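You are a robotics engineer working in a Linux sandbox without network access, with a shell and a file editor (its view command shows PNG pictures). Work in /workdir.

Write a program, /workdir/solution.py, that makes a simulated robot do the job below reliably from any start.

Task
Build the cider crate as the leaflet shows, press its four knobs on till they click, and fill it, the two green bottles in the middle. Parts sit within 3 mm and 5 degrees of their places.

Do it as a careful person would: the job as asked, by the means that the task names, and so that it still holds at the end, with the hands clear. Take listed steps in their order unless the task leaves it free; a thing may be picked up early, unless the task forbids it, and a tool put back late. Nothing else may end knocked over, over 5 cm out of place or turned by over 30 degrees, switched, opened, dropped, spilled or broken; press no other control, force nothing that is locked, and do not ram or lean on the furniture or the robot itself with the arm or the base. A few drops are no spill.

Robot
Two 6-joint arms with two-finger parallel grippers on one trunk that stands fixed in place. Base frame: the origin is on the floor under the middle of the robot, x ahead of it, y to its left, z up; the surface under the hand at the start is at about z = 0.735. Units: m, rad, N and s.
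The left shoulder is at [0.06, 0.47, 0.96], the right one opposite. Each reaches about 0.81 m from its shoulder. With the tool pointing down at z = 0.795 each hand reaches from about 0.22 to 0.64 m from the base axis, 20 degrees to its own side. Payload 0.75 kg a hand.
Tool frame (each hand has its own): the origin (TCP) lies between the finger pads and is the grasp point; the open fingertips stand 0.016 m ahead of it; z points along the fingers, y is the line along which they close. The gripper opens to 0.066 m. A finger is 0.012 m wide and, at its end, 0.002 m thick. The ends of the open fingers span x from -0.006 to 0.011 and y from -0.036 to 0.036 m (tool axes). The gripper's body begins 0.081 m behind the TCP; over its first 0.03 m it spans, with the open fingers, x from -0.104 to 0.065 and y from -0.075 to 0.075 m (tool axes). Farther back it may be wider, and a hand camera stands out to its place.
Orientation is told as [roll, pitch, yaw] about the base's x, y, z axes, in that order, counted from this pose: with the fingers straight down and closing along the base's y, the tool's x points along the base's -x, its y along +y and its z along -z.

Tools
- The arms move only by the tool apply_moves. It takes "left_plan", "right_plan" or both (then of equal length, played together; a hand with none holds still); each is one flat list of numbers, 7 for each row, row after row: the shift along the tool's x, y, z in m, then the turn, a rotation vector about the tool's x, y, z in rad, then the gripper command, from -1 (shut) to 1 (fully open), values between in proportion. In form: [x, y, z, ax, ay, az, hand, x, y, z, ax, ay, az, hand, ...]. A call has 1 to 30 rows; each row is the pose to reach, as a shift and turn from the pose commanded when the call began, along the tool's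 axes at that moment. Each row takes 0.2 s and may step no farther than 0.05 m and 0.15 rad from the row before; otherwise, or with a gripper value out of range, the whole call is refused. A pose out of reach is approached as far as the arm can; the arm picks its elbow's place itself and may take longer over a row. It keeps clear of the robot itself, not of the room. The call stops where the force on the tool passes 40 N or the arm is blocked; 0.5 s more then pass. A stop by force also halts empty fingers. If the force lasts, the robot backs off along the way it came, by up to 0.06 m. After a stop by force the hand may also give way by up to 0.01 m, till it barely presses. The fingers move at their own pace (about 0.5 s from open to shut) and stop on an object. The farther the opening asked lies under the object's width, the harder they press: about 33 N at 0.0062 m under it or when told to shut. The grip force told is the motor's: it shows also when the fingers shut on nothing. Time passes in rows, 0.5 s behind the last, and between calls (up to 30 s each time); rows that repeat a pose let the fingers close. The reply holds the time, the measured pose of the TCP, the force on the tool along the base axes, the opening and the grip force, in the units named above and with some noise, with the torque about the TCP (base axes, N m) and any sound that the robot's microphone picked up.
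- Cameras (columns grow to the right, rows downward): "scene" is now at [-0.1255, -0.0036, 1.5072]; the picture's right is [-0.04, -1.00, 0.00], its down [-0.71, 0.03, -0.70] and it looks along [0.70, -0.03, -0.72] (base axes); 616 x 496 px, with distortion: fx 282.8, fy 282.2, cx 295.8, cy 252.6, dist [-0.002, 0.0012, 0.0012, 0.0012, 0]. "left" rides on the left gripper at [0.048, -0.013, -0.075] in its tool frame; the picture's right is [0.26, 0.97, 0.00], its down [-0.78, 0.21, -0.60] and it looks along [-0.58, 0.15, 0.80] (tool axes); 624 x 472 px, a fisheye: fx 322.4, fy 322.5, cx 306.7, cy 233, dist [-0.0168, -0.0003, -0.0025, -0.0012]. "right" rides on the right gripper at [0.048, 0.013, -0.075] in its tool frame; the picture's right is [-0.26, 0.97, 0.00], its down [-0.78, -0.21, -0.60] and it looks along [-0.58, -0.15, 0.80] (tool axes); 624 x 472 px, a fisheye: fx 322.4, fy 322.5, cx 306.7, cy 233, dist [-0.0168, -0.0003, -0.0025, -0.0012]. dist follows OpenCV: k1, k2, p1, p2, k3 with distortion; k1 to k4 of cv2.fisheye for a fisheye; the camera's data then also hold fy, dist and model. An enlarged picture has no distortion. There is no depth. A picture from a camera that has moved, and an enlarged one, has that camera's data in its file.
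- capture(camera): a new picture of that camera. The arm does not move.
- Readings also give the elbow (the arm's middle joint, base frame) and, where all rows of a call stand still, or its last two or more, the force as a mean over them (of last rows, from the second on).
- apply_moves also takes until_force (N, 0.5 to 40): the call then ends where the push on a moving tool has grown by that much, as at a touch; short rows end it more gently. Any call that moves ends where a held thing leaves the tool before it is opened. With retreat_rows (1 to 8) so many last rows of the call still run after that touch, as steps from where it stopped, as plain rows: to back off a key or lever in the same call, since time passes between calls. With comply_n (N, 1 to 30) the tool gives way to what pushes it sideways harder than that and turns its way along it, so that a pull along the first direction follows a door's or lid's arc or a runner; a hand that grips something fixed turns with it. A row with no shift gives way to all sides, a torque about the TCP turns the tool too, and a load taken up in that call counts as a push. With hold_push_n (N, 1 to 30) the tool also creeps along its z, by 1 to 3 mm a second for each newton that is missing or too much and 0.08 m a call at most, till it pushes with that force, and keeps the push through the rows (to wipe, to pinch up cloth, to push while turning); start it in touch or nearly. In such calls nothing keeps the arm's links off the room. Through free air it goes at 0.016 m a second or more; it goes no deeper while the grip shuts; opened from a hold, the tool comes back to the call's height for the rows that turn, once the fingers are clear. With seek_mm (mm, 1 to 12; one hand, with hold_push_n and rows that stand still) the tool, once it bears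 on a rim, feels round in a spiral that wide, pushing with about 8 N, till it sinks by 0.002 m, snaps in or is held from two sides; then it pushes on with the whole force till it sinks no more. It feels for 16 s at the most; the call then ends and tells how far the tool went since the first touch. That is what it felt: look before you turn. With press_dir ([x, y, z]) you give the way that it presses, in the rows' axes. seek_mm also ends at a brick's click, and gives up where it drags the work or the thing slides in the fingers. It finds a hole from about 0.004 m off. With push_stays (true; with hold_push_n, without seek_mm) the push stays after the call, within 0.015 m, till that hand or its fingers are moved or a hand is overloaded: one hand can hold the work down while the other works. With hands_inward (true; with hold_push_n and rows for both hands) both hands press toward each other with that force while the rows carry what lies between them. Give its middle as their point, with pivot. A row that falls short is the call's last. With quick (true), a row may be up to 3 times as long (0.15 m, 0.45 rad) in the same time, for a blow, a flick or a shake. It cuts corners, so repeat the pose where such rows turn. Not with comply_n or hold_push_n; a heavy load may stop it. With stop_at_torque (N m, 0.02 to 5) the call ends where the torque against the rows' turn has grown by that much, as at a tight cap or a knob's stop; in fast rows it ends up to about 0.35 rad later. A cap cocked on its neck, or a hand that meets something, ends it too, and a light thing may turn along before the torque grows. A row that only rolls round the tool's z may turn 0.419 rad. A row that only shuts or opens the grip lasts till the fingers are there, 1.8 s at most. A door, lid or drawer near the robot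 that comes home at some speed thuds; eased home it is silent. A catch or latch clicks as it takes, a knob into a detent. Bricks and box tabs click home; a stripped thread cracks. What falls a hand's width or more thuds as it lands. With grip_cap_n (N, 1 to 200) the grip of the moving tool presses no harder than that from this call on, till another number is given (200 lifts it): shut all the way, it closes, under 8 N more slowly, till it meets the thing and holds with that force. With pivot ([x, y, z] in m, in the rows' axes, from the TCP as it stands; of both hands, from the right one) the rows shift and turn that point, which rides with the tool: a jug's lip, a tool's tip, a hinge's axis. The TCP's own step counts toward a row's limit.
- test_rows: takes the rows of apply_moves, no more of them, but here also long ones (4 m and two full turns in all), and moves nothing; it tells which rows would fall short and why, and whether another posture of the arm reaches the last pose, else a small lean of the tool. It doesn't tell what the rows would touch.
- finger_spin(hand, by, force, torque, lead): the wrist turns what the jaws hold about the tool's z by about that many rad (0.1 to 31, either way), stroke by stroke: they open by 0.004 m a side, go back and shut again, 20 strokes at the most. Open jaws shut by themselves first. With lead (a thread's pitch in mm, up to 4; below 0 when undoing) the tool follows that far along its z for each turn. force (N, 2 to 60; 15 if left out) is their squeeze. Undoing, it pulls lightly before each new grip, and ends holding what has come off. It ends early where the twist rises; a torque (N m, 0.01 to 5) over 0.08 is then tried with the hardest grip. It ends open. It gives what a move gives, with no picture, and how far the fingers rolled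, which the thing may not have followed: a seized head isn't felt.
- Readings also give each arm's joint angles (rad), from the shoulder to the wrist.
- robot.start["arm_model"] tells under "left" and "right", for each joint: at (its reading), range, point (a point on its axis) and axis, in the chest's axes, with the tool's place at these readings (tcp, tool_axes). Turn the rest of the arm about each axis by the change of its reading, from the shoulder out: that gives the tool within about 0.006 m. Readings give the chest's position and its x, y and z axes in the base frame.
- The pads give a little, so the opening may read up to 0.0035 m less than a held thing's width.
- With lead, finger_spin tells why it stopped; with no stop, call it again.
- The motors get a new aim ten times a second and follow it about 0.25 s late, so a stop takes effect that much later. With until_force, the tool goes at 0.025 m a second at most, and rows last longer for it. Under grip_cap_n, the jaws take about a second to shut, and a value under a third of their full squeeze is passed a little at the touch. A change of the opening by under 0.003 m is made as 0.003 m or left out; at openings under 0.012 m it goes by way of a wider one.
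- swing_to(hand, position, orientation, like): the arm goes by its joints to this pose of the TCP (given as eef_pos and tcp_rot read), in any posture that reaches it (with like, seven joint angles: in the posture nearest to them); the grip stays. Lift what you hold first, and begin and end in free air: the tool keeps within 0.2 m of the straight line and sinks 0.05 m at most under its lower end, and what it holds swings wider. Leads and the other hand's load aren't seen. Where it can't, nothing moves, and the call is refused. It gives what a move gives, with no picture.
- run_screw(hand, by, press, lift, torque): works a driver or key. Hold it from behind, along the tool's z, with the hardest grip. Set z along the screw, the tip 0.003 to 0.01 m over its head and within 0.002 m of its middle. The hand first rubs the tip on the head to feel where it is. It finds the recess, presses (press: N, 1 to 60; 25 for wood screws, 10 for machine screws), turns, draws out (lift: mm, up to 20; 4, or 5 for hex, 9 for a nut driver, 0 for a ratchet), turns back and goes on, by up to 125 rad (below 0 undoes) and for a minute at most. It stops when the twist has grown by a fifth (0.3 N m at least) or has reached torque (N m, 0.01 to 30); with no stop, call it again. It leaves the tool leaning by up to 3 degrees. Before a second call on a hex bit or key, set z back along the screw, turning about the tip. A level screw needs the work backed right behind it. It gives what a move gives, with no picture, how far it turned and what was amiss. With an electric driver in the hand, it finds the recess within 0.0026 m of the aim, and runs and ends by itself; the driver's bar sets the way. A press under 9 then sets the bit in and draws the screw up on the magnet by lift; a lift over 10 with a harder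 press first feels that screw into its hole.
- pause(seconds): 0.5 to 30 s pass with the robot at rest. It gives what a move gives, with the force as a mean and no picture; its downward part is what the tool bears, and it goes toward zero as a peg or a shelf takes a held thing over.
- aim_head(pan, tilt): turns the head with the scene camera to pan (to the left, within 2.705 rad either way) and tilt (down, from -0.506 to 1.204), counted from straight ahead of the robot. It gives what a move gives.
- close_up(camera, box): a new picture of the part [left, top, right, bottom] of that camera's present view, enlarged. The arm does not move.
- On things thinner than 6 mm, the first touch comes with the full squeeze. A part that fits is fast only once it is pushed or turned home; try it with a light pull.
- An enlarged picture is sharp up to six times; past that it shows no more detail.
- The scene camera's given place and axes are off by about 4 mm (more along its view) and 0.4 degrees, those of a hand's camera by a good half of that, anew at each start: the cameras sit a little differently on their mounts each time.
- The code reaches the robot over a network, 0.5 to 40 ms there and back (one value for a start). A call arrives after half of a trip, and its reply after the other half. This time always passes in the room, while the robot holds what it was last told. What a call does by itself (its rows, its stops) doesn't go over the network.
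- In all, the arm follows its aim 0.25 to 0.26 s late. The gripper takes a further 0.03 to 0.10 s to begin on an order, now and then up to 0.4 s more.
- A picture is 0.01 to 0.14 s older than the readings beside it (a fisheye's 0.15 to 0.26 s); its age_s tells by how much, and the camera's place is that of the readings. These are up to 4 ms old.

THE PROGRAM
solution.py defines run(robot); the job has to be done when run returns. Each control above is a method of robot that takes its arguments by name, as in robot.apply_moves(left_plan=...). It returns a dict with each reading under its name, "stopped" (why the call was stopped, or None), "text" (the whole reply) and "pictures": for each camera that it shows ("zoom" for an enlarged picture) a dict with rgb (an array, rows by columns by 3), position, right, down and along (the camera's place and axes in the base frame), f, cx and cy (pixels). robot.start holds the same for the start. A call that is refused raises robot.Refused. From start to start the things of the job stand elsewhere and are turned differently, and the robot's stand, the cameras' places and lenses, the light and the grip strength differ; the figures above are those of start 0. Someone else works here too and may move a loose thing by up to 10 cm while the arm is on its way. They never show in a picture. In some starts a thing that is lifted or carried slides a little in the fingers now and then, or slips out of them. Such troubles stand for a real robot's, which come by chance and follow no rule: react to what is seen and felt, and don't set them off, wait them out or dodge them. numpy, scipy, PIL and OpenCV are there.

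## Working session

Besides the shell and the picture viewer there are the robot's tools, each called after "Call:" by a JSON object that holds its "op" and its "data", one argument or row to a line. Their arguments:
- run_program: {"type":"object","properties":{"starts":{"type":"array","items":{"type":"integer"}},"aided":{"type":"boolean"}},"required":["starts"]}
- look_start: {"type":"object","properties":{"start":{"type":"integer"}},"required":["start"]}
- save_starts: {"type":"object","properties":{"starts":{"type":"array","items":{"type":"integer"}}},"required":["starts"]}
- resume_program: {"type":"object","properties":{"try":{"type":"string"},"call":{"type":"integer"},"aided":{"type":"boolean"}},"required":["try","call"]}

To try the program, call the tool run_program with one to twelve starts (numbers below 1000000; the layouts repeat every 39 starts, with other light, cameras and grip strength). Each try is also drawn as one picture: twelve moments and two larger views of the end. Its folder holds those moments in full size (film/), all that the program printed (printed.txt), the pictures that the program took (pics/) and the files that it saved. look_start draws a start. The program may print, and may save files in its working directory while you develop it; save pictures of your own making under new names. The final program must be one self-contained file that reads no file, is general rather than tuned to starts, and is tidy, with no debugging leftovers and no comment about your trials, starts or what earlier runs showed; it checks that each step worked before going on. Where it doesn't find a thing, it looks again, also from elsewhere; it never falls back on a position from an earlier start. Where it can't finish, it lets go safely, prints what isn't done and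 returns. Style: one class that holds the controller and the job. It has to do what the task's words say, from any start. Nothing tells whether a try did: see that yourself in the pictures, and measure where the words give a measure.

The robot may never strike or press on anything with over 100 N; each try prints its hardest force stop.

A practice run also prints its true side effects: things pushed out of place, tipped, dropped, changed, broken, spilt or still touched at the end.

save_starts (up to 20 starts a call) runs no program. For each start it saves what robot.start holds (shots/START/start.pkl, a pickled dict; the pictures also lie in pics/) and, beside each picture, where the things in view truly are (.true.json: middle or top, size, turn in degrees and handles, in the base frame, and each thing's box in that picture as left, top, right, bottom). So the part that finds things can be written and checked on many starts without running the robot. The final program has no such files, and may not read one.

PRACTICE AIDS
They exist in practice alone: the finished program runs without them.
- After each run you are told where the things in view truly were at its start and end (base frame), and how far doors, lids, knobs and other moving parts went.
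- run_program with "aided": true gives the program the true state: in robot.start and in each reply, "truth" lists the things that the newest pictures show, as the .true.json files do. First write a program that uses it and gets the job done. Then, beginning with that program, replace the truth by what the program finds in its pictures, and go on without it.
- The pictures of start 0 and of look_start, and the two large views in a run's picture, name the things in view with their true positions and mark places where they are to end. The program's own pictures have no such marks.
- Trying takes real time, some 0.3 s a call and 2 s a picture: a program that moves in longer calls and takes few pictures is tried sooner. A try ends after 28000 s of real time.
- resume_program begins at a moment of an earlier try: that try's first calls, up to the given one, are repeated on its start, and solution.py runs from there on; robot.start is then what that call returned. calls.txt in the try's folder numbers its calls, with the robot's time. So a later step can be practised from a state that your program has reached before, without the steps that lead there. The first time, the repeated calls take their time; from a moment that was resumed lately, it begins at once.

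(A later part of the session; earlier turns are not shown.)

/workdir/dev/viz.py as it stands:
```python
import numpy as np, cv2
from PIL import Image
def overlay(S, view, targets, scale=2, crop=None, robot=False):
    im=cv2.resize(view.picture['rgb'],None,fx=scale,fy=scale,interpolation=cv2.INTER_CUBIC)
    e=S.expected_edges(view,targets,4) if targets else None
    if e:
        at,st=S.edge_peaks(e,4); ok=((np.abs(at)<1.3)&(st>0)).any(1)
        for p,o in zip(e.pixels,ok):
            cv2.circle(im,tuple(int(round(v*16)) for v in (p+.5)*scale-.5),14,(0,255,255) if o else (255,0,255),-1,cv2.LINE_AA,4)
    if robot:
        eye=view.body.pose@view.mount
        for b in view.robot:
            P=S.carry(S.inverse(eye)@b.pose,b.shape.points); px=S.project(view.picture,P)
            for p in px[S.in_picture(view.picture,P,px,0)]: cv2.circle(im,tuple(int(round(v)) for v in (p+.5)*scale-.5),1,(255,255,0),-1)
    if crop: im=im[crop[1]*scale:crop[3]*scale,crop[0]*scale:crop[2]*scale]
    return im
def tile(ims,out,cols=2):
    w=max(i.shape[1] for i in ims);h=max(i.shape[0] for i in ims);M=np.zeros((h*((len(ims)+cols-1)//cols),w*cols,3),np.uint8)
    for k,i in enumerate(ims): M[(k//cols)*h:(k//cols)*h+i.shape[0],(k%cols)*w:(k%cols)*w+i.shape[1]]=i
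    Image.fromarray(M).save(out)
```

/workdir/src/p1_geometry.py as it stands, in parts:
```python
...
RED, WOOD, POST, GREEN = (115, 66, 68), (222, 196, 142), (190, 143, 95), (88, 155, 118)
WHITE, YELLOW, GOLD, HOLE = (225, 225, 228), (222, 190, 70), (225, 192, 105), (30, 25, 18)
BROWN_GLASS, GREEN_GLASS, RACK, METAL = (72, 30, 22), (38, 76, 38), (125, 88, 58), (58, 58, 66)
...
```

Call:
{"op": "run_program", "data": {
  "starts": [0,1,2,3,4,5,6,7,8,9,10,11]
}}

```text
start 0: the program ran to its end; ended at 9 s after 11 calls; force stops 0; side effects: none; picture: runs/007_start0/film.png
truly, at the start (base frame, m): crate floor middle [0.517, 0.026, 0.785], turned -96.0 degrees; short slat middle [0.532, 0.208, 0.744], turned 0.0 degrees; long slat middle [0.273, 0.27, 0.744], turned -93.0 degrees; short slat middle [0.516, 0.261, 0.744], turned 1.0 degrees; long slat middle [0.351, 0.31, 0.744], turned 105.0 degrees; short slat middle [0.52, 0.312, 0.744], turned 0.0 degrees; long slat middle [0.277, -0.005, 0.744], turned -88.0 degrees; short slat middle [0.598, 0.43, 0.744], turned -78.0 degrees; long slat middle [0.374, 0.042, 0.744], turned -86.0 degrees; cross divider middle [0.34, -0.18, 0.773], turned 0.0 degrees; cross divider middle [0.34, -0.23, 0.773], turned 0.0 degrees; stubby cider bottle middle [0.464, -0.202, 0.82], turned -102.0 degrees; stubby apple juice bottle middle [0.511, -0.296, 0.82], turned -77.0 degrees; stubby cider bottle middle [0.471, -0.39, 0.82], turned 147.0 degrees; stubby cider bottle middle [0.58, -0.191, 0.82], turned -66.0 degrees; stubby apple juice bottle middle [0.608, -0.301, 0.82], turned 98.0 degrees
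truly, at the end (base frame, m): crate floor middle [0.517, 0.026, 0.785], turned -96.0 degrees; short slat middle [0.532, 0.208, 0.744], turned 0.0 degrees; long slat middle [0.273, 0.27, 0.744], turned -93.0 degrees; short slat middle [0.516, 0.261, 0.744], turned 1.0 degrees; long slat middle [0.351, 0.31, 0.744], turned 105.0 degrees; short slat middle [0.52, 0.312, 0.744], turned 0.0 degrees; long slat middle [0.277, -0.005, 0.744], turned -88.0 degrees; short slat middle [0.598, 0.43, 0.744], turned -78.0 degrees; long slat middle [0.374, 0.042, 0.744], turned -86.0 degrees; cross divider middle [0.34, -0.18, 0.773], turned 0.0 degrees; cross divider middle [0.34, -0.23, 0.773], turned 0.0 degrees; stubby cider bottle middle [0.464, -0.202, 0.82], turned -102.0 degrees; stubby apple juice bottle middle [0.511, -0.296, 0.82], turned -77.0 degrees; stubby cider bottle middle [0.471, -0.39, 0.82], turned 147.0 degrees; stubby cider bottle middle [0.58, -0.191, 0.82], turned -66.0 degrees; stubby apple juice bottle middle [0.608, -0.301, 0.82], turned 98.0 degrees

start 1: the program ran to its end; ended at 9 s after 11 calls; force stops 0; side effects: none; picture: runs/007_start1/film.png
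truly, at the start (base frame, m): crate floor middle [0.498, 0.023, 0.785], turned 96.0 degrees; short slat middle [0.529, 0.204, 0.744], turned -4.0 degrees; long slat middle [0.293, 0.274, 0.744], turned -88.0 degrees; short slat middle [0.517, 0.269, 0.744], turned 4.0 degrees; long slat middle [0.465, 0.449, 0.744], turned -9.0 degrees; short slat middle [0.52, 0.312, 0.744], turned 0.0 degrees; long slat middle [0.292, -0.007, 0.744], turned 101.0 degrees; short slat middle [0.66, 0.362, 0.744], turned 6.0 degrees; long slat middle [0.36, 0.041, 0.744], turned -93.0 degrees; cross divider middle [0.34, -0.18, 0.773], turned 0.0 degrees; cross divider middle [0.34, -0.23, 0.773], turned 0.0 degrees; stubby cider bottle middle [0.484, -0.182, 0.82], turned -87.0 degrees; stubby apple juice bottle middle [0.477, -0.29, 0.82], turned -100.0 degrees; stubby cider bottle middle [0.492, -0.38, 0.82], turned -96.0 degrees; stubby cider bottle middle [0.588, -0.185, 0.82], turned -53.0 degrees; stubby apple juice bottle middle [0.64, -0.301, 0.82], turned -129.0 degrees
truly, at the end (base frame, m): crate floor middle [0.498, 0.023, 0.785], turned 96.0 degrees; short slat middle [0.529, 0.204, 0.744], turned -4.0 degrees; long slat middle [0.293, 0.274, 0.744], turned -88.0 degrees; short slat middle [0.517, 0.269, 0.744], turned 4.0 degrees; long slat middle [0.465, 0.449, 0.744], turned -9.0 degrees; short slat middle [0.52, 0.312, 0.744], turned 0.0 degrees; long slat middle [0.292, -0.007, 0.744], turned 101.0 degrees; short slat middle [0.66, 0.362, 0.744], turned 6.0 degrees; long slat middle [0.36, 0.041, 0.744], turned -93.0 degrees; cross divider middle [0.34, -0.18, 0.773], turned 0.0 degrees; cross divider middle [0.34, -0.23, 0.773], turned 0.0 degrees; stubby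 cider bottle middle [0.484, -0.182, 0.82], turned -87.0 degrees; stubby apple juice bottle middle [0.477, -0.29, 0.82], turned -100.0 degrees; stubby cider bottle middle [0.492, -0.38, 0.82], turned -96.0 degrees; stubby cider bottle middle [0.588, -0.185, 0.82], turned -53.0 degrees; stubby apple juice bottle middle [0.64, -0.301, 0.82], turned -129.0 degrees

start 2: the program ran to its end; ended at 9 s after 11 calls; force stops 0; side effects: none; picture: runs/007_start2/film.png
truly, at the start (base frame, m): crate floor middle [0.491, -0.045, 0.785], turned -91.0 degrees; short slat middle [0.541, 0.12, 0.744], turned 2.0 degrees; long slat middle [0.288, 0.284, 0.744], turned -94.0 degrees; short slat middle [0.522, 0.198, 0.744], turned 4.0 degrees; long slat middle [0.365, 0.269, 0.744], turned -94.0 degrees; short slat middle [0.592, 0.27, 0.744], turned -5.0 degrees; long slat middle [0.304, -0.005, 0.744], turned -90.0 degrees; short slat middle [0.528, 0.358, 0.744], turned -25.0 degrees; long slat middle [0.348, -0.017, 0.744], turned -89.0 degrees; cross divider middle [0.34, -0.23, 0.773], turned 0.0 degrees; cross divider middle [0.34, -0.28, 0.773], turned 0.0 degrees; stubby cider bottle middle [0.497, -0.232, 0.82], turned -83.0 degrees; stubby apple juice bottle middle [0.485, -0.319, 0.82], turned 44.0 degrees; stubby cider bottle middle [0.374, -0.448, 0.82], turned -59.0 degrees; stubby cider bottle middle [0.597, -0.252, 0.82], turned 174.0 degrees; stubby apple juice bottle middle [0.57, -0.345, 0.82], turned -90.0 degrees
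truly, at the end (base frame, m): crate floor middle [0.491, -0.045, 0.785], turned -91.0 degrees; short slat middle [0.541, 0.12, 0.744], turned 2.0 degrees; long slat middle [0.288, 0.284, 0.744], turned -94.0 degrees; short slat middle [0.522, 0.198, 0.744], turned 4.0 degrees; long slat middle [0.365, 0.269, 0.744], turned -94.0 degrees; short slat middle [0.592, 0.27, 0.744], turned -5.0 degrees; long slat middle [0.304, -0.005, 0.744], turned -90.0 degrees; short slat middle [0.528, 0.358, 0.744], turned -25.0 degrees; long slat middle [0.348, -0.017, 0.744], turned -89.0 degrees; cross divider middle [0.34, -0.23, 0.773], turned 0.0 degrees; cross divider middle [0.34, -0.28, 0.773], turned 0.0 degrees; stubby cider bottle middle [0.497, -0.232, 0.82], turned -83.0 degrees; stubby apple juice bottle middle [0.485, -0.319, 0.82], turned 44.0 degrees; stubby cider bottle middle [0.374, -0.448, 0.82], turned -59.0 degrees; stubby cider bottle middle [0.597, -0.252, 0.82], turned 174.0 degrees; stubby apple juice bottle middle [0.57, -0.345, 0.82], turned -90.0 degrees

start 3: the program ran to its end; ended at 9 s after 11 calls; force stops 0; side effects: none; picture: runs/007_start3/film.png
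truly, at the start (base frame, m): crate floor middle [0.513, -0.001, 0.785], turned -89.0 degrees; short slat middle [0.552, 0.187, 0.744], turned -167.0 degrees; long slat middle [0.277, 0.298, 0.744], turned 86.0 degrees; short slat middle [0.513, 0.258, 0.744], turned -1.0 degrees; long slat middle [0.392, 0.437, 0.744], turned -86.0 degrees; short slat middle [0.541, 0.313, 0.744], turned -3.0 degrees; long slat middle [0.273, -0.009, 0.744], turned -80.0 degrees; short slat middle [0.573, 0.451, 0.744], turned -75.0 degrees; long slat middle [0.342, 0.009, 0.744], turned -86.0 degrees; cross divider middle [0.34, -0.18, 0.773], turned 0.0 degrees; cross divider middle [0.34, -0.23, 0.773], turned 0.0 degrees; stubby cider bottle middle [0.493, -0.189, 0.82], turned -104.0 degrees; stubby apple juice bottle middle [0.46, -0.28, 0.82], turned -118.0 degrees; stubby cider bottle middle [0.448, -0.373, 0.82], turned -153.0 degrees; stubby cider bottle middle [0.595, -0.205, 0.82], turned 40.0 degrees; stubby apple juice bottle middle [0.609, -0.295, 0.82], turned -165.0 degrees
truly, at the end (base frame, m): crate floor middle [0.513, -0.001, 0.785], turned -89.0 degrees; short slat middle [0.552, 0.187, 0.744], turned -167.0 degrees; long slat middle [0.277, 0.298, 0.744], turned 86.0 degrees; short slat middle [0.513, 0.258, 0.744], turned -1.0 degrees; long slat middle [0.392, 0.437, 0.744], turned -86.0 degrees; short slat middle [0.541, 0.313, 0.744], turned -3.0 degrees; long slat middle [0.273, -0.009, 0.744], turned -80.0 degrees; short slat middle [0.573, 0.451, 0.744], turned -75.0 degrees; long slat middle [0.342, 0.009, 0.744], turned -86.0 degrees; cross divider middle [0.34, -0.18, 0.773], turned 0.0 degrees; cross divider middle [0.34, -0.23, 0.773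], turned 0.0 degrees; stubby cider bottle middle [0.493, -0.189, 0.82], turned -104.0 degrees; stubby apple juice bottle middle [0.46, -0.28, 0.82], turned -118.0 degrees; stubby cider bottle middle [0.448, -0.373, 0.82], turned -153.0 degrees; stubby cider bottle middle [0.595, -0.205, 0.82], turned 40.0 degrees; stubby apple juice bottle middle [0.609, -0.295, 0.82], turned -165.0 degrees

start 4: the program ran to its end; ended at 9 s after 11 calls; force stops 0; side effects: none; picture: runs/007_start4/film.png
truly, at the start (base frame, m): crate floor middle [0.514, 0.166, 0.785], turned -179.0 degrees; short slat middle [0.481, 0.034, 0.744], turned -178.0 degrees; long slat middle [0.275, 0.38, 0.744], turned -90.0 degrees; short slat middle [0.532, 0.344, 0.744], turned -1.0 degrees; long slat middle [0.325, 0.415, 0.744], turned -93.0 degrees; short slat middle [0.626, 0.508, 0.744], turned -81.0 degrees; long slat middle [0.281, 0.065, 0.744], turned -92.0 degrees; short slat middle [0.493, 0.577, 0.744], turned -40.0 degrees; long slat middle [0.34, 0.148, 0.744], turned -88.0 degrees; cross divider middle [0.34, -0.08, 0.773], turned 0.0 degrees; cross divider middle [0.34, -0.13, 0.773], turned 0.0 degrees; stubby cider bottle middle [0.478, -0.098, 0.82], turned -94.0 degrees; stubby apple juice bottle middle [0.488, -0.194, 0.82], turned -90.0 degrees; stubby cider bottle middle [0.421, -0.295, 0.82], turned -105.0 degrees; stubby cider bottle middle [0.608, -0.058, 0.82], turned -65.0 degrees; stubby apple juice bottle middle [0.678, -0.179, 0.82], turned 27.0 degrees
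truly, at the end (base frame, m): crate floor middle [0.514, 0.166, 0.785], turned -179.0 degrees; short slat middle [0.481, 0.034, 0.744], turned -178.0 degrees; long slat middle [0.275, 0.38, 0.744], turned -90.0 degrees; short slat middle [0.532, 0.344, 0.744], turned -1.0 degrees; long slat middle [0.325, 0.415, 0.744], turned -93.0 degrees; short slat middle [0.626, 0.508, 0.744], turned -81.0 degrees; long slat middle [0.281, 0.065, 0.744], turned -92.0 degrees; short slat middle [0.493, 0.577, 0.744], turned -40.0 degrees; long slat middle [0.34, 0.148, 0.744], turned -88.0 degrees; cross divider middle [0.34, -0.08, 0.773], turned 0.0 degrees; cross divider middle [0.34, -0.13, 0.773], turned 0.0 degrees; stubby cider bottle middle [0.478, -0.098, 0.82], turned -94.0 degrees; stubby apple juice bottle middle [0.488, -0.194, 0.82], turned -90.0 degrees; stubby cider bottle middle [0.421, -0.295, 0.82], turned -105.0 degrees; stubby cider bottle middle [0.608, -0.058, 0.82], turned -65.0 degrees; stubby apple juice bottle middle [0.678, -0.179, 0.82], turned 27.0 degrees

start 5: the program ran to its end; ended at 10 s after 11 calls; force stops 0; side effects: none; picture: runs/007_start5/film.png
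truly, at the start (base frame, m): crate floor middle [0.532, -0.004, 0.785], turned -92.0 degrees; short slat middle [0.564, 0.469, 0.744], turned -147.0 degrees; long slat middle [0.331, 0.321, 0.744], turned 88.0 degrees; short slat middle [0.561, 0.232, 0.744], turned -155.0 degrees; long slat middle [0.429, 0.272, 0.744], turned -87.0 degrees; short slat middle [0.569, 0.311, 0.744], turned -1.0 degrees; long slat middle [0.326, 0.023, 0.744], turned -94.0 degrees; short slat middle [0.577, 0.376, 0.744], turned 2.0 degrees; long slat middle [0.398, -0.004, 0.744], turned -88.0 degrees; cross divider middle [0.39, -0.18, 0.773], turned 0.0 degrees; cross divider middle [0.39, -0.23, 0.773], turned 0.0 degrees; stubby cider bottle middle [0.542, -0.192, 0.82], turned -80.0 degrees; stubby apple juice bottle middle [0.488, -0.303, 0.82], turned -75.0 degrees; stubby cider bottle middle [0.438, -0.401, 0.82], turned 150.0 degrees; stubby cider bottle middle [0.72, -0.282, 0.82], turned -63.0 degrees; stubby apple juice bottle middle [0.632, -0.232, 0.82], turned -79.0 degrees
truly, at the end (base frame, m): crate floor middle [0.532, -0.004, 0.785], turned -92.0 degrees; short slat middle [0.564, 0.469, 0.744], turned -147.0 degrees; long slat middle [0.331, 0.321, 0.744], turned 88.0 degrees; short slat middle [0.561, 0.232, 0.744], turned -155.0 degrees; long slat middle [0.429, 0.272, 0.744], turned -87.0 degrees; short slat middle [0.569, 0.311, 0.744], turned -1.0 degrees; long slat middle [0.326, 0.023, 0.744], turned -94.0 degrees; short slat middle [0.577, 0.376, 0.744], turned 2.0 degrees; long slat middle [0.398, -0.004, 0.744], turned -88.0 degrees; cross divider middle [0.39, -0.18, 0.773], turned 0.0 degrees; cross divider middle [0.39, -0.23, 0.773],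 turned 0.0 degrees; stubby cider bottle middle [0.542, -0.192, 0.82], turned -80.0 degrees; stubby apple juice bottle middle [0.488, -0.303, 0.82], turned -75.0 degrees; stubby cider bottle middle [0.438, -0.401, 0.82], turned 150.0 degrees; stubby cider bottle middle [0.72, -0.282, 0.82], turned -63.0 degrees; stubby apple juice bottle middle [0.632, -0.232, 0.82], turned -79.0 degrees

start 6: the program ran to its end; ended at 9 s after 11 calls; force stops 0; side effects: none; picture: runs/007_start6/film.png
truly, at the start (base frame, m): crate floor middle [0.511, 0.026, 0.785], turned -92.0 degrees; short slat middle [0.499, 0.211, 0.744], turned 177.0 degrees; long slat middle [0.263, 0.292, 0.744], turned -91.0 degrees; short slat middle [0.566, 0.311, 0.744], turned -4.0 degrees; long slat middle [0.332, 0.286, 0.744], turned -101.0 degrees; short slat middle [0.632, 0.46, 0.744], turned 1.0 degrees; long slat middle [0.273, -0.023, 0.744], turned -88.0 degrees; short slat middle [0.477, 0.391, 0.744], turned -168.0 degrees; long slat middle [0.35, -0.012, 0.744], turned -105.0 degrees; cross divider middle [0.34, -0.18, 0.773], turned 0.0 degrees; cross divider middle [0.34, -0.23, 0.773], turned 0.0 degrees; stubby cider bottle middle [0.483, -0.207, 0.82], turned -83.0 degrees; stubby apple juice bottle middle [0.489, -0.295, 0.82], turned -91.0 degrees; stubby cider bottle middle [0.498, -0.414, 0.82], turned 50.0 degrees; stubby cider bottle middle [0.585, -0.186, 0.82], turned -92.0 degrees; stubby apple juice bottle middle [0.715, -0.292, 0.82], turned -56.0 degrees
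truly, at the end (base frame, m): crate floor middle [0.511, 0.026, 0.785], turned -92.0 degrees; short slat middle [0.499, 0.211, 0.744], turned 177.0 degrees; long slat middle [0.263, 0.292, 0.744], turned -91.0 degrees; short slat middle [0.566, 0.311, 0.744], turned -4.0 degrees; long slat middle [0.332, 0.286, 0.744], turned -101.0 degrees; short slat middle [0.632, 0.46, 0.744], turned 1.0 degrees; long slat middle [0.273, -0.023, 0.744], turned -88.0 degrees; short slat middle [0.477, 0.391, 0.744], turned -168.0 degrees; long slat middle [0.35, -0.012, 0.744], turned -105.0 degrees; cross divider middle [0.34, -0.18, 0.773], turned 0.0 degrees; cross divider middle [0.34, -0.23, 0.773], turned 0.0 degrees; stubby cider bottle middle [0.483, -0.207, 0.82], turned -83.0 degrees; stubby apple juice bottle middle [0.489, -0.295, 0.82], turned -91.0 degrees; stubby cider bottle middle [0.498, -0.414, 0.82], turned 50.0 degrees; stubby cider bottle middle [0.585, -0.186, 0.82], turned -92.0 degrees; stubby apple juice bottle middle [0.715, -0.292, 0.82], turned -56.0 degrees

start 7: the program ran to its end; ended at 10 s after 11 calls; force stops 0; side effects: none; picture: runs/007_start7/film.png
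truly, at the start (base frame, m): crate floor middle [0.527, 0.132, 0.785], turned -94.0 degrees; short slat middle [0.523, 0.308, 0.744], turned -6.0 degrees; long slat middle [0.295, 0.48, 0.744], turned -79.0 degrees; short slat middle [0.525, 0.37, 0.744], turned -1.0 degrees; long slat middle [0.367, 0.448, 0.744], turned -86.0 degrees; short slat middle [0.541, 0.454, 0.744], turned -9.0 degrees; long slat middle [0.295, 0.206, 0.744], turned -97.0 degrees; short slat middle [0.69, 0.534, 0.744], turned 162.0 degrees; long slat middle [0.36, 0.155, 0.744], turned -88.0 degrees; cross divider middle [0.34, -0.08, 0.773], turned 0.0 degrees; cross divider middle [0.34, -0.13, 0.773], turned 0.0 degrees; stubby cider bottle middle [0.48, -0.102, 0.82], turned -67.0 degrees; stubby apple juice bottle middle [0.494, -0.202, 0.82], turned -77.0 degrees; stubby cider bottle middle [0.49, -0.296, 0.82], turned -88.0 degrees; stubby cider bottle middle [0.594, -0.1, 0.82], turned -95.0 degrees; stubby apple juice bottle middle [0.587, -0.195, 0.82], turned -86.0 degrees
truly, at the end (base frame, m): crate floor middle [0.527, 0.132, 0.785], turned -94.0 degrees; short slat middle [0.523, 0.308, 0.744], turned -6.0 degrees; long slat middle [0.295, 0.48, 0.744], turned -79.0 degrees; short slat middle [0.525, 0.37, 0.744], turned -1.0 degrees; long slat middle [0.367, 0.448, 0.744], turned -86.0 degrees; short slat middle [0.541, 0.454, 0.744], turned -9.0 degrees; long slat middle [0.295, 0.206, 0.744], turned -97.0 degrees; short slat middle [0.69, 0.534, 0.744], turned 162.0 degrees; long slat middle [0.36, 0.155, 0.744], turned -88.0 degrees; cross divider middle [0.34, -0.08, 0.773], turned 0.0 degrees; cross divider middle [0.34, -0.13, 0.773], turned 0.0 degrees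; stubby cider bottle middle [0.48, -0.102, 0.82], turned -67.0 degrees; stubby apple juice bottle middle [0.494, -0.202, 0.82], turned -77.0 degrees; stubby cider bottle middle [0.49, -0.296, 0.82], turned -88.0 degrees; stubby cider bottle middle [0.594, -0.1, 0.82], turned -95.0 degrees; stubby apple juice bottle middle [0.587, -0.195, 0.82], turned -86.0 degrees

start 8: the program ran to its end; ended at 9 s after 11 calls; force stops 0; side effects: none; picture: runs/007_start8/film.png
truly, at the start (base frame, m): crate floor middle [0.45, 0.094, 0.785], turned -96.0 degrees; short slat middle [0.514, 0.304, 0.744], turned 178.0 degrees; long slat middle [0.288, 0.423, 0.744], turned -86.0 degrees; short slat middle [0.514, 0.359, 0.744], turned 2.0 degrees; long slat middle [0.354, 0.431, 0.744], turned -96.0 degrees; short slat middle [0.521, 0.442, 0.744], turned -14.0 degrees; long slat middle [0.305, 0.131, 0.744], turned -86.0 degrees; short slat middle [0.617, 0.557, 0.744], turned 32.0 degrees; long slat middle [0.25, 0.073, 0.744], turned -87.0 degrees; cross divider middle [0.34, -0.08, 0.773], turned 0.0 degrees; cross divider middle [0.34, -0.13, 0.773], turned 0.0 degrees; stubby cider bottle middle [0.539, -0.093, 0.82], turned -100.0 degrees; stubby apple juice bottle middle [0.48, -0.202, 0.82], turned -97.0 degrees; stubby cider bottle middle [0.481, -0.339, 0.82], turned -135.0 degrees; stubby cider bottle middle [0.65, -0.185, 0.82], turned -10.0 degrees; stubby apple juice bottle middle [0.57, -0.195, 0.82], turned -90.0 degrees
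truly, at the end (base frame, m): crate floor middle [0.45, 0.094, 0.785], turned -96.0 degrees; short slat middle [0.514, 0.304, 0.744], turned 178.0 degrees; long slat middle [0.288, 0.423, 0.744], turned -86.0 degrees; short slat middle [0.514, 0.359, 0.744], turned 2.0 degrees; long slat middle [0.354, 0.431, 0.744], turned -96.0 degrees; short slat middle [0.521, 0.442, 0.744], turned -14.0 degrees; long slat middle [0.305, 0.131, 0.744], turned -86.0 degrees; short slat middle [0.617, 0.557, 0.744], turned 32.0 degrees; long slat middle [0.25, 0.073, 0.744], turned -87.0 degrees; cross divider middle [0.34, -0.08, 0.773], turned 0.0 degrees; cross divider middle [0.34, -0.13, 0.773], turned 0.0 degrees; stubby cider bottle middle [0.539, -0.093, 0.82], turned -100.0 degrees; stubby apple juice bottle middle [0.48, -0.202, 0.82], turned -97.0 degrees; stubby cider bottle middle [0.481, -0.339, 0.82], turned -135.0 degrees; stubby cider bottle middle [0.65, -0.185, 0.82], turned -10.0 degrees; stubby apple juice bottle middle [0.57, -0.195, 0.82], turned -90.0 degrees

start 9: the program ran to its end; ended at 9 s after 11 calls; force stops 0; side effects: none; picture: runs/007_start9/film.png
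truly, at the start (base frame, m): crate floor middle [0.55, -0.05, 0.785], turned -90.0 degrees; short slat middle [0.529, 0.119, 0.744], turned 3.0 degrees; long slat middle [0.327, 0.244, 0.744], turned -91.0 degrees; short slat middle [0.58, 0.177, 0.744], turned 0.0 degrees; long slat middle [0.417, 0.296, 0.744], turned -108.0 degrees; short slat middle [0.6, 0.299, 0.744], turned 1.0 degrees; long slat middle [0.336, -0.026, 0.744], turned -92.0 degrees; short slat middle [0.641, 0.443, 0.744], turned 15.0 degrees; long slat middle [0.397, -0.017, 0.744], turned -86.0 degrees; cross divider middle [0.39, -0.23, 0.773], turned 0.0 degrees; cross divider middle [0.39, -0.28, 0.773], turned 0.0 degrees; stubby cider bottle middle [0.548, -0.233, 0.82], turned -113.0 degrees; stubby apple juice bottle middle [0.539, -0.32, 0.82], turned -79.0 degrees; stubby cider bottle middle [0.489, -0.478, 0.82], turned -64.0 degrees; stubby cider bottle middle [0.725, -0.346, 0.82], turned 107.0 degrees; stubby apple juice bottle middle [0.645, -0.238, 0.82], turned -77.0 degrees
truly, at the end (base frame, m): crate floor middle [0.55, -0.05, 0.785], turned -90.0 degrees; short slat middle [0.529, 0.119, 0.744], turned 3.0 degrees; long slat middle [0.327, 0.244, 0.744], turned -91.0 degrees; short slat middle [0.58, 0.177, 0.744], turned 0.0 degrees; long slat middle [0.417, 0.296, 0.744], turned -108.0 degrees; short slat middle [0.6, 0.299, 0.744], turned 1.0 degrees; long slat middle [0.336, -0.026, 0.744], turned -92.0 degrees; short slat middle [0.641, 0.443, 0.744], turned 15.0 degrees; long slat middle [0.397, -0.017, 0.744], turned -86.0 degrees; cross divider middle [0.39, -0.23, 0.773], turned 0.0 degrees; cross divider middle [0.39, -0.28, 0.773], turned 0.0 degrees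; stubby cider bottle middle [0.548, -0.233, 0.82], turned -113.0 degrees; stubby apple juice bottle middle [0.539, -0.32, 0.82], turned -79.0 degrees; stubby cider bottle middle [0.489, -0.478, 0.82], turned -64.0 degrees; stubby cider bottle middle [0.725, -0.346, 0.82], turned 107.0 degrees; stubby apple juice bottle middle [0.645, -0.238, 0.82], turned -77.0 degrees

start 10: the program ran to its end; ended at 9 s after 11 calls; force stops 0; side effects: none; picture: runs/007_start10/film.png
truly, at the start (base frame, m): crate floor middle [0.547, 0.016, 0.785], turned -90.0 degrees; short slat middle [0.524, 0.22, 0.744], turned -11.0 degrees; long slat middle [0.278, 0.292, 0.744], turned -92.0 degrees; short slat middle [0.416, 0.051, 0.744], turned -86.0 degrees; long slat middle [0.342, 0.314, 0.744], turned -97.0 degrees; short slat middle [0.535, 0.295, 0.744], turned -6.0 degrees; long slat middle [0.294, 0.021, 0.744], turned -88.0 degrees; short slat middle [0.441, 0.484, 0.744], turned 167.0 degrees; long slat middle [0.353, 0.022, 0.744], turned -96.0 degrees; cross divider middle [0.34, -0.18, 0.773], turned 0.0 degrees; cross divider middle [0.34, -0.23, 0.773], turned 0.0 degrees; stubby cider bottle middle [0.468, -0.189, 0.82], turned 178.0 degrees; stubby apple juice bottle middle [0.493, -0.293, 0.82], turned -96.0 degrees; stubby cider bottle middle [0.452, -0.382, 0.82], turned -5.0 degrees; stubby cider bottle middle [0.577, -0.212, 0.82], turned -76.0 degrees; stubby apple juice bottle middle [0.729, -0.288, 0.82], turned -153.0 degrees
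truly, at the end (base frame, m): crate floor middle [0.547, 0.016, 0.785], turned -90.0 degrees; short slat middle [0.524, 0.22, 0.744], turned -11.0 degrees; long slat middle [0.278, 0.292, 0.744], turned -92.0 degrees; short slat middle [0.416, 0.051, 0.744], turned -86.0 degrees; long slat middle [0.342, 0.314, 0.744], turned -97.0 degrees; short slat middle [0.535, 0.295, 0.744], turned -6.0 degrees; long slat middle [0.294, 0.021, 0.744], turned -88.0 degrees; short slat middle [0.441, 0.484, 0.744], turned 167.0 degrees; long slat middle [0.353, 0.022, 0.744], turned -96.0 degrees; cross divider middle [0.34, -0.18, 0.773], turned 0.0 degrees; cross divider middle [0.34, -0.23, 0.773], turned 0.0 degrees; stubby cider bottle middle [0.468, -0.189, 0.82], turned 178.0 degrees; stubby apple juice bottle middle [0.493, -0.293, 0.82], turned -96.0 degrees; stubby cider bottle middle [0.452, -0.382, 0.82], turned -5.0 degrees; stubby cider bottle middle [0.577, -0.212, 0.82], turned -76.0 degrees; stubby apple juice bottle middle [0.729, -0.288, 0.82], turned -153.0 degrees

start 11: the program ran to its end; ended at 9 s after 11 calls; force stops 0; side effects: none; picture: runs/007_start11/film.png
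truly, at the start (base frame, m): crate floor middle [0.523, 0.112, 0.785], turned -83.0 degrees; short slat middle [0.528, 0.294, 0.744], turned -8.0 degrees; long slat middle [0.308, 0.401, 0.744], turned -69.0 degrees; short slat middle [0.538, 0.361, 0.744], turned 3.0 degrees; long slat middle [0.396, 0.418, 0.744], turned 88.0 degrees; short slat middle [0.525, 0.42, 0.744], turned -9.0 degrees; long slat middle [0.279, 0.09, 0.744], turned -88.0 degrees; short slat middle [0.611, 0.531, 0.744], turned -156.0 degrees; long slat middle [0.366, 0.116, 0.744], turned -82.0 degrees; cross divider middle [0.34, -0.08, 0.773], turned 0.0 degrees; cross divider middle [0.34, -0.13, 0.773], turned 0.0 degrees; stubby cider bottle middle [0.52, -0.096, 0.82], turned -118.0 degrees; stubby apple juice bottle middle [0.471, -0.184, 0.82], turned -105.0 degrees; stubby cider bottle middle [0.435, -0.328, 0.82], turned -85.0 degrees; stubby cider bottle middle [0.708, -0.191, 0.82], turned -31.0 degrees; stubby apple juice bottle middle [0.584, -0.237, 0.82], turned 84.0 degrees
truly, at the end (base frame, m): crate floor middle [0.523, 0.112, 0.785], turned -83.0 degrees; short slat middle [0.528, 0.294, 0.744], turned -8.0 degrees; long slat middle [0.308, 0.401, 0.744], turned -69.0 degrees; short slat middle [0.538, 0.361, 0.744], turned 3.0 degrees; long slat middle [0.396, 0.418, 0.744], turned 88.0 degrees; short slat middle [0.525, 0.42, 0.744], turned -9.0 degrees; long slat middle [0.279, 0.09, 0.744], turned -88.0 degrees; short slat middle [0.611, 0.531, 0.744], turned -156.0 degrees; long slat middle [0.366, 0.116, 0.744], turned -82.0 degrees; cross divider middle [0.34, -0.08, 0.773], turned 0.0 degrees; cross divider middle [0.34, -0.13, 0.773], turned 0.0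 degrees; stubby cider bottle middle [0.52, -0.096, 0.82], turned -118.0 degrees; stubby apple juice bottle middle [0.471, -0.184, 0.82], turned -105.0 degrees; stubby cider bottle middle [0.435, -0.328, 0.82], turned -85.0 degrees; stubby cider bottle middle [0.708, -0.191, 0.82], turned -31.0 degrees; stubby apple juice bottle middle [0.584, -0.237, 0.82], turned 84.0 degrees
```

```bash
cd /workdir && mkdir -p sv && for s in 0 1 2 3 4 5 6 7 8 9 10 11; do cp runs/007_start$s/survey.pkl sv/$s.pkl; done; python -c "
import pickle,sys; sys.path.insert(0,'dev'); from viz import *
ims=[]
for s in (4,5,8): ims+=[p['rgb'] for p in pickle.load(open(f'sv/{s}.pkl','rb'))['zooms']]
tile(ims,'v/a.png',3)"
```

```text
(no output)
```

View /workdir/v/a.png

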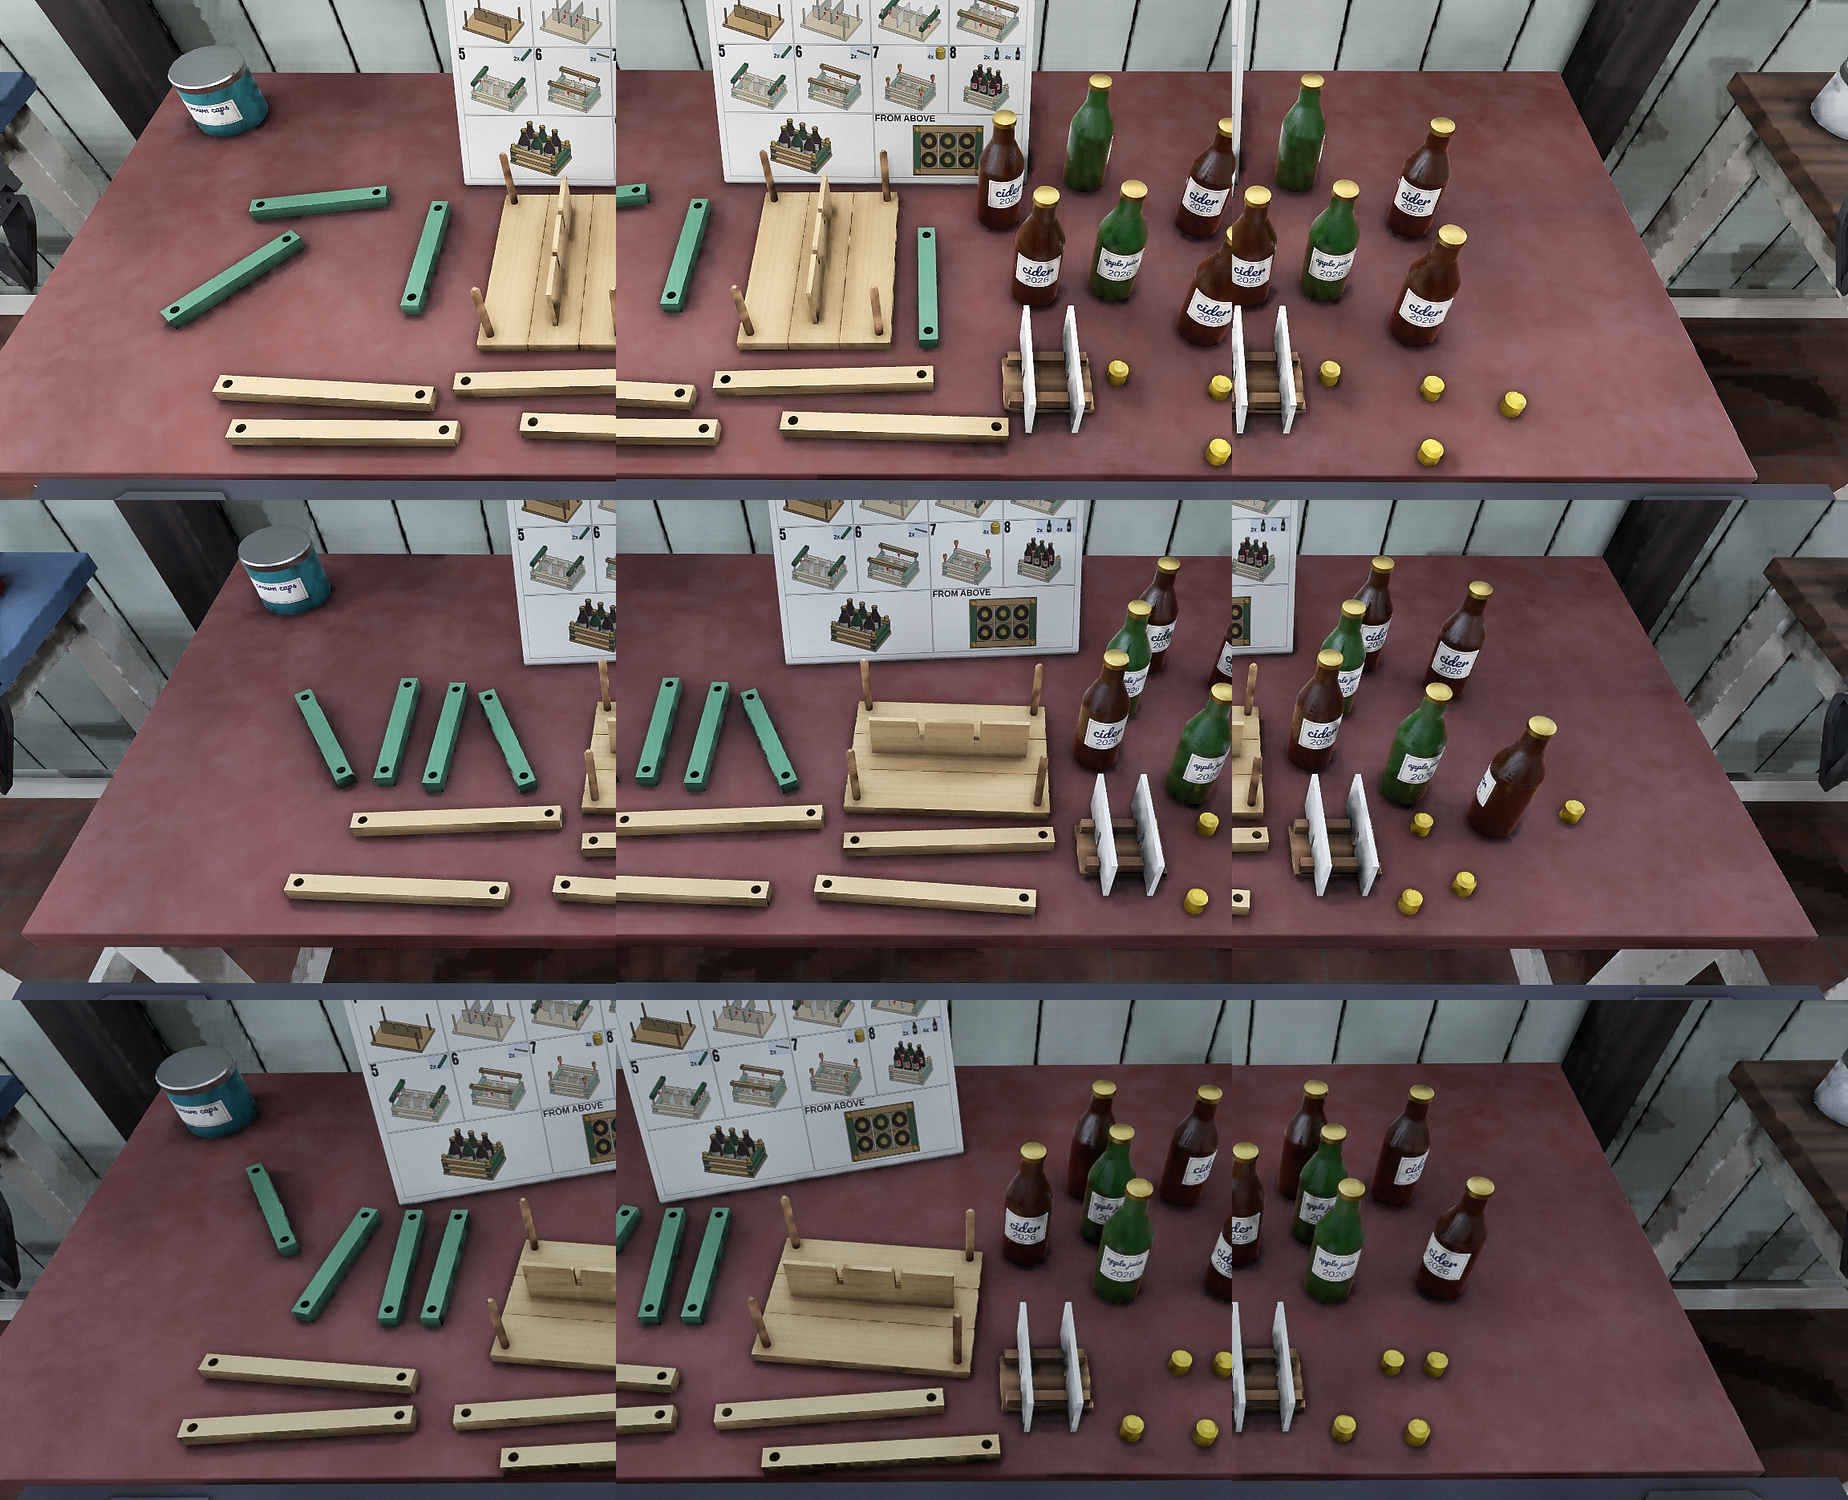

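```bash
cd /workdir && cat > dev/u1.py <<'E'
import sys,pickle,json,time; sys.path[:0]=['/workdir/src','/workdir/dev']
from p1_geometry import *
from viz import *
np.set_printoptions(precision=3,suppress=True,linewidth=200)
PAL=np.array([RED,WOOD,GREEN,WHITE,YELLOW,GOLD,BROWN_GLASS,GREEN_GLASS,RACK,METAL],float)
def feat(c):
    l=np.log(np.asarray(c,np.float32)+12); return np.stack([l[...,0]-l[...,1],l[...,2]-l[...,1],.25*l.max(-1)],-1)
def cls(rgb):
    f=feat(cv2.GaussianBlur(rgb.astype(np.float32),(0,0),.7)); return ((f[:,:,None]-feat(PAL))**2).sum(-1).argmin(-1)
SH=np.array([(90,0,0),(230,200,150),(0,255,120),(255,255,255),(255,255,0),(255,120,0),(200,0,200),(0,90,0),(0,120,255),(0,0,0)],np.uint8)
ims=[]
for s in range(12):
    d=pickle.load(open(f'sv/{s}.pkl','rb'))
    if s<6: ims.append(SH[cls(d['zooms'][1]['rgb'])])
    elif s<9: ims.append(SH[cls(d['right'][1]['rgb'])])
tile(ims,'v/a.png',3)
d=pickle.load(open('sv/8.pkl','rb'))
tile([cv2.resize(d['scene']['rgb'][100:300,150:450],None,fx=3,fy=3,interpolation=cv2.INTER_CUBIC),d['right'][1]['rgb'],d['left'][1]['rgb'],pickle.load(open('sv/7.pkl','rb'))['right'][1]['rgb']],'v/b.png',2)
E
python dev/u1.py
```

```text
(no output)
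```

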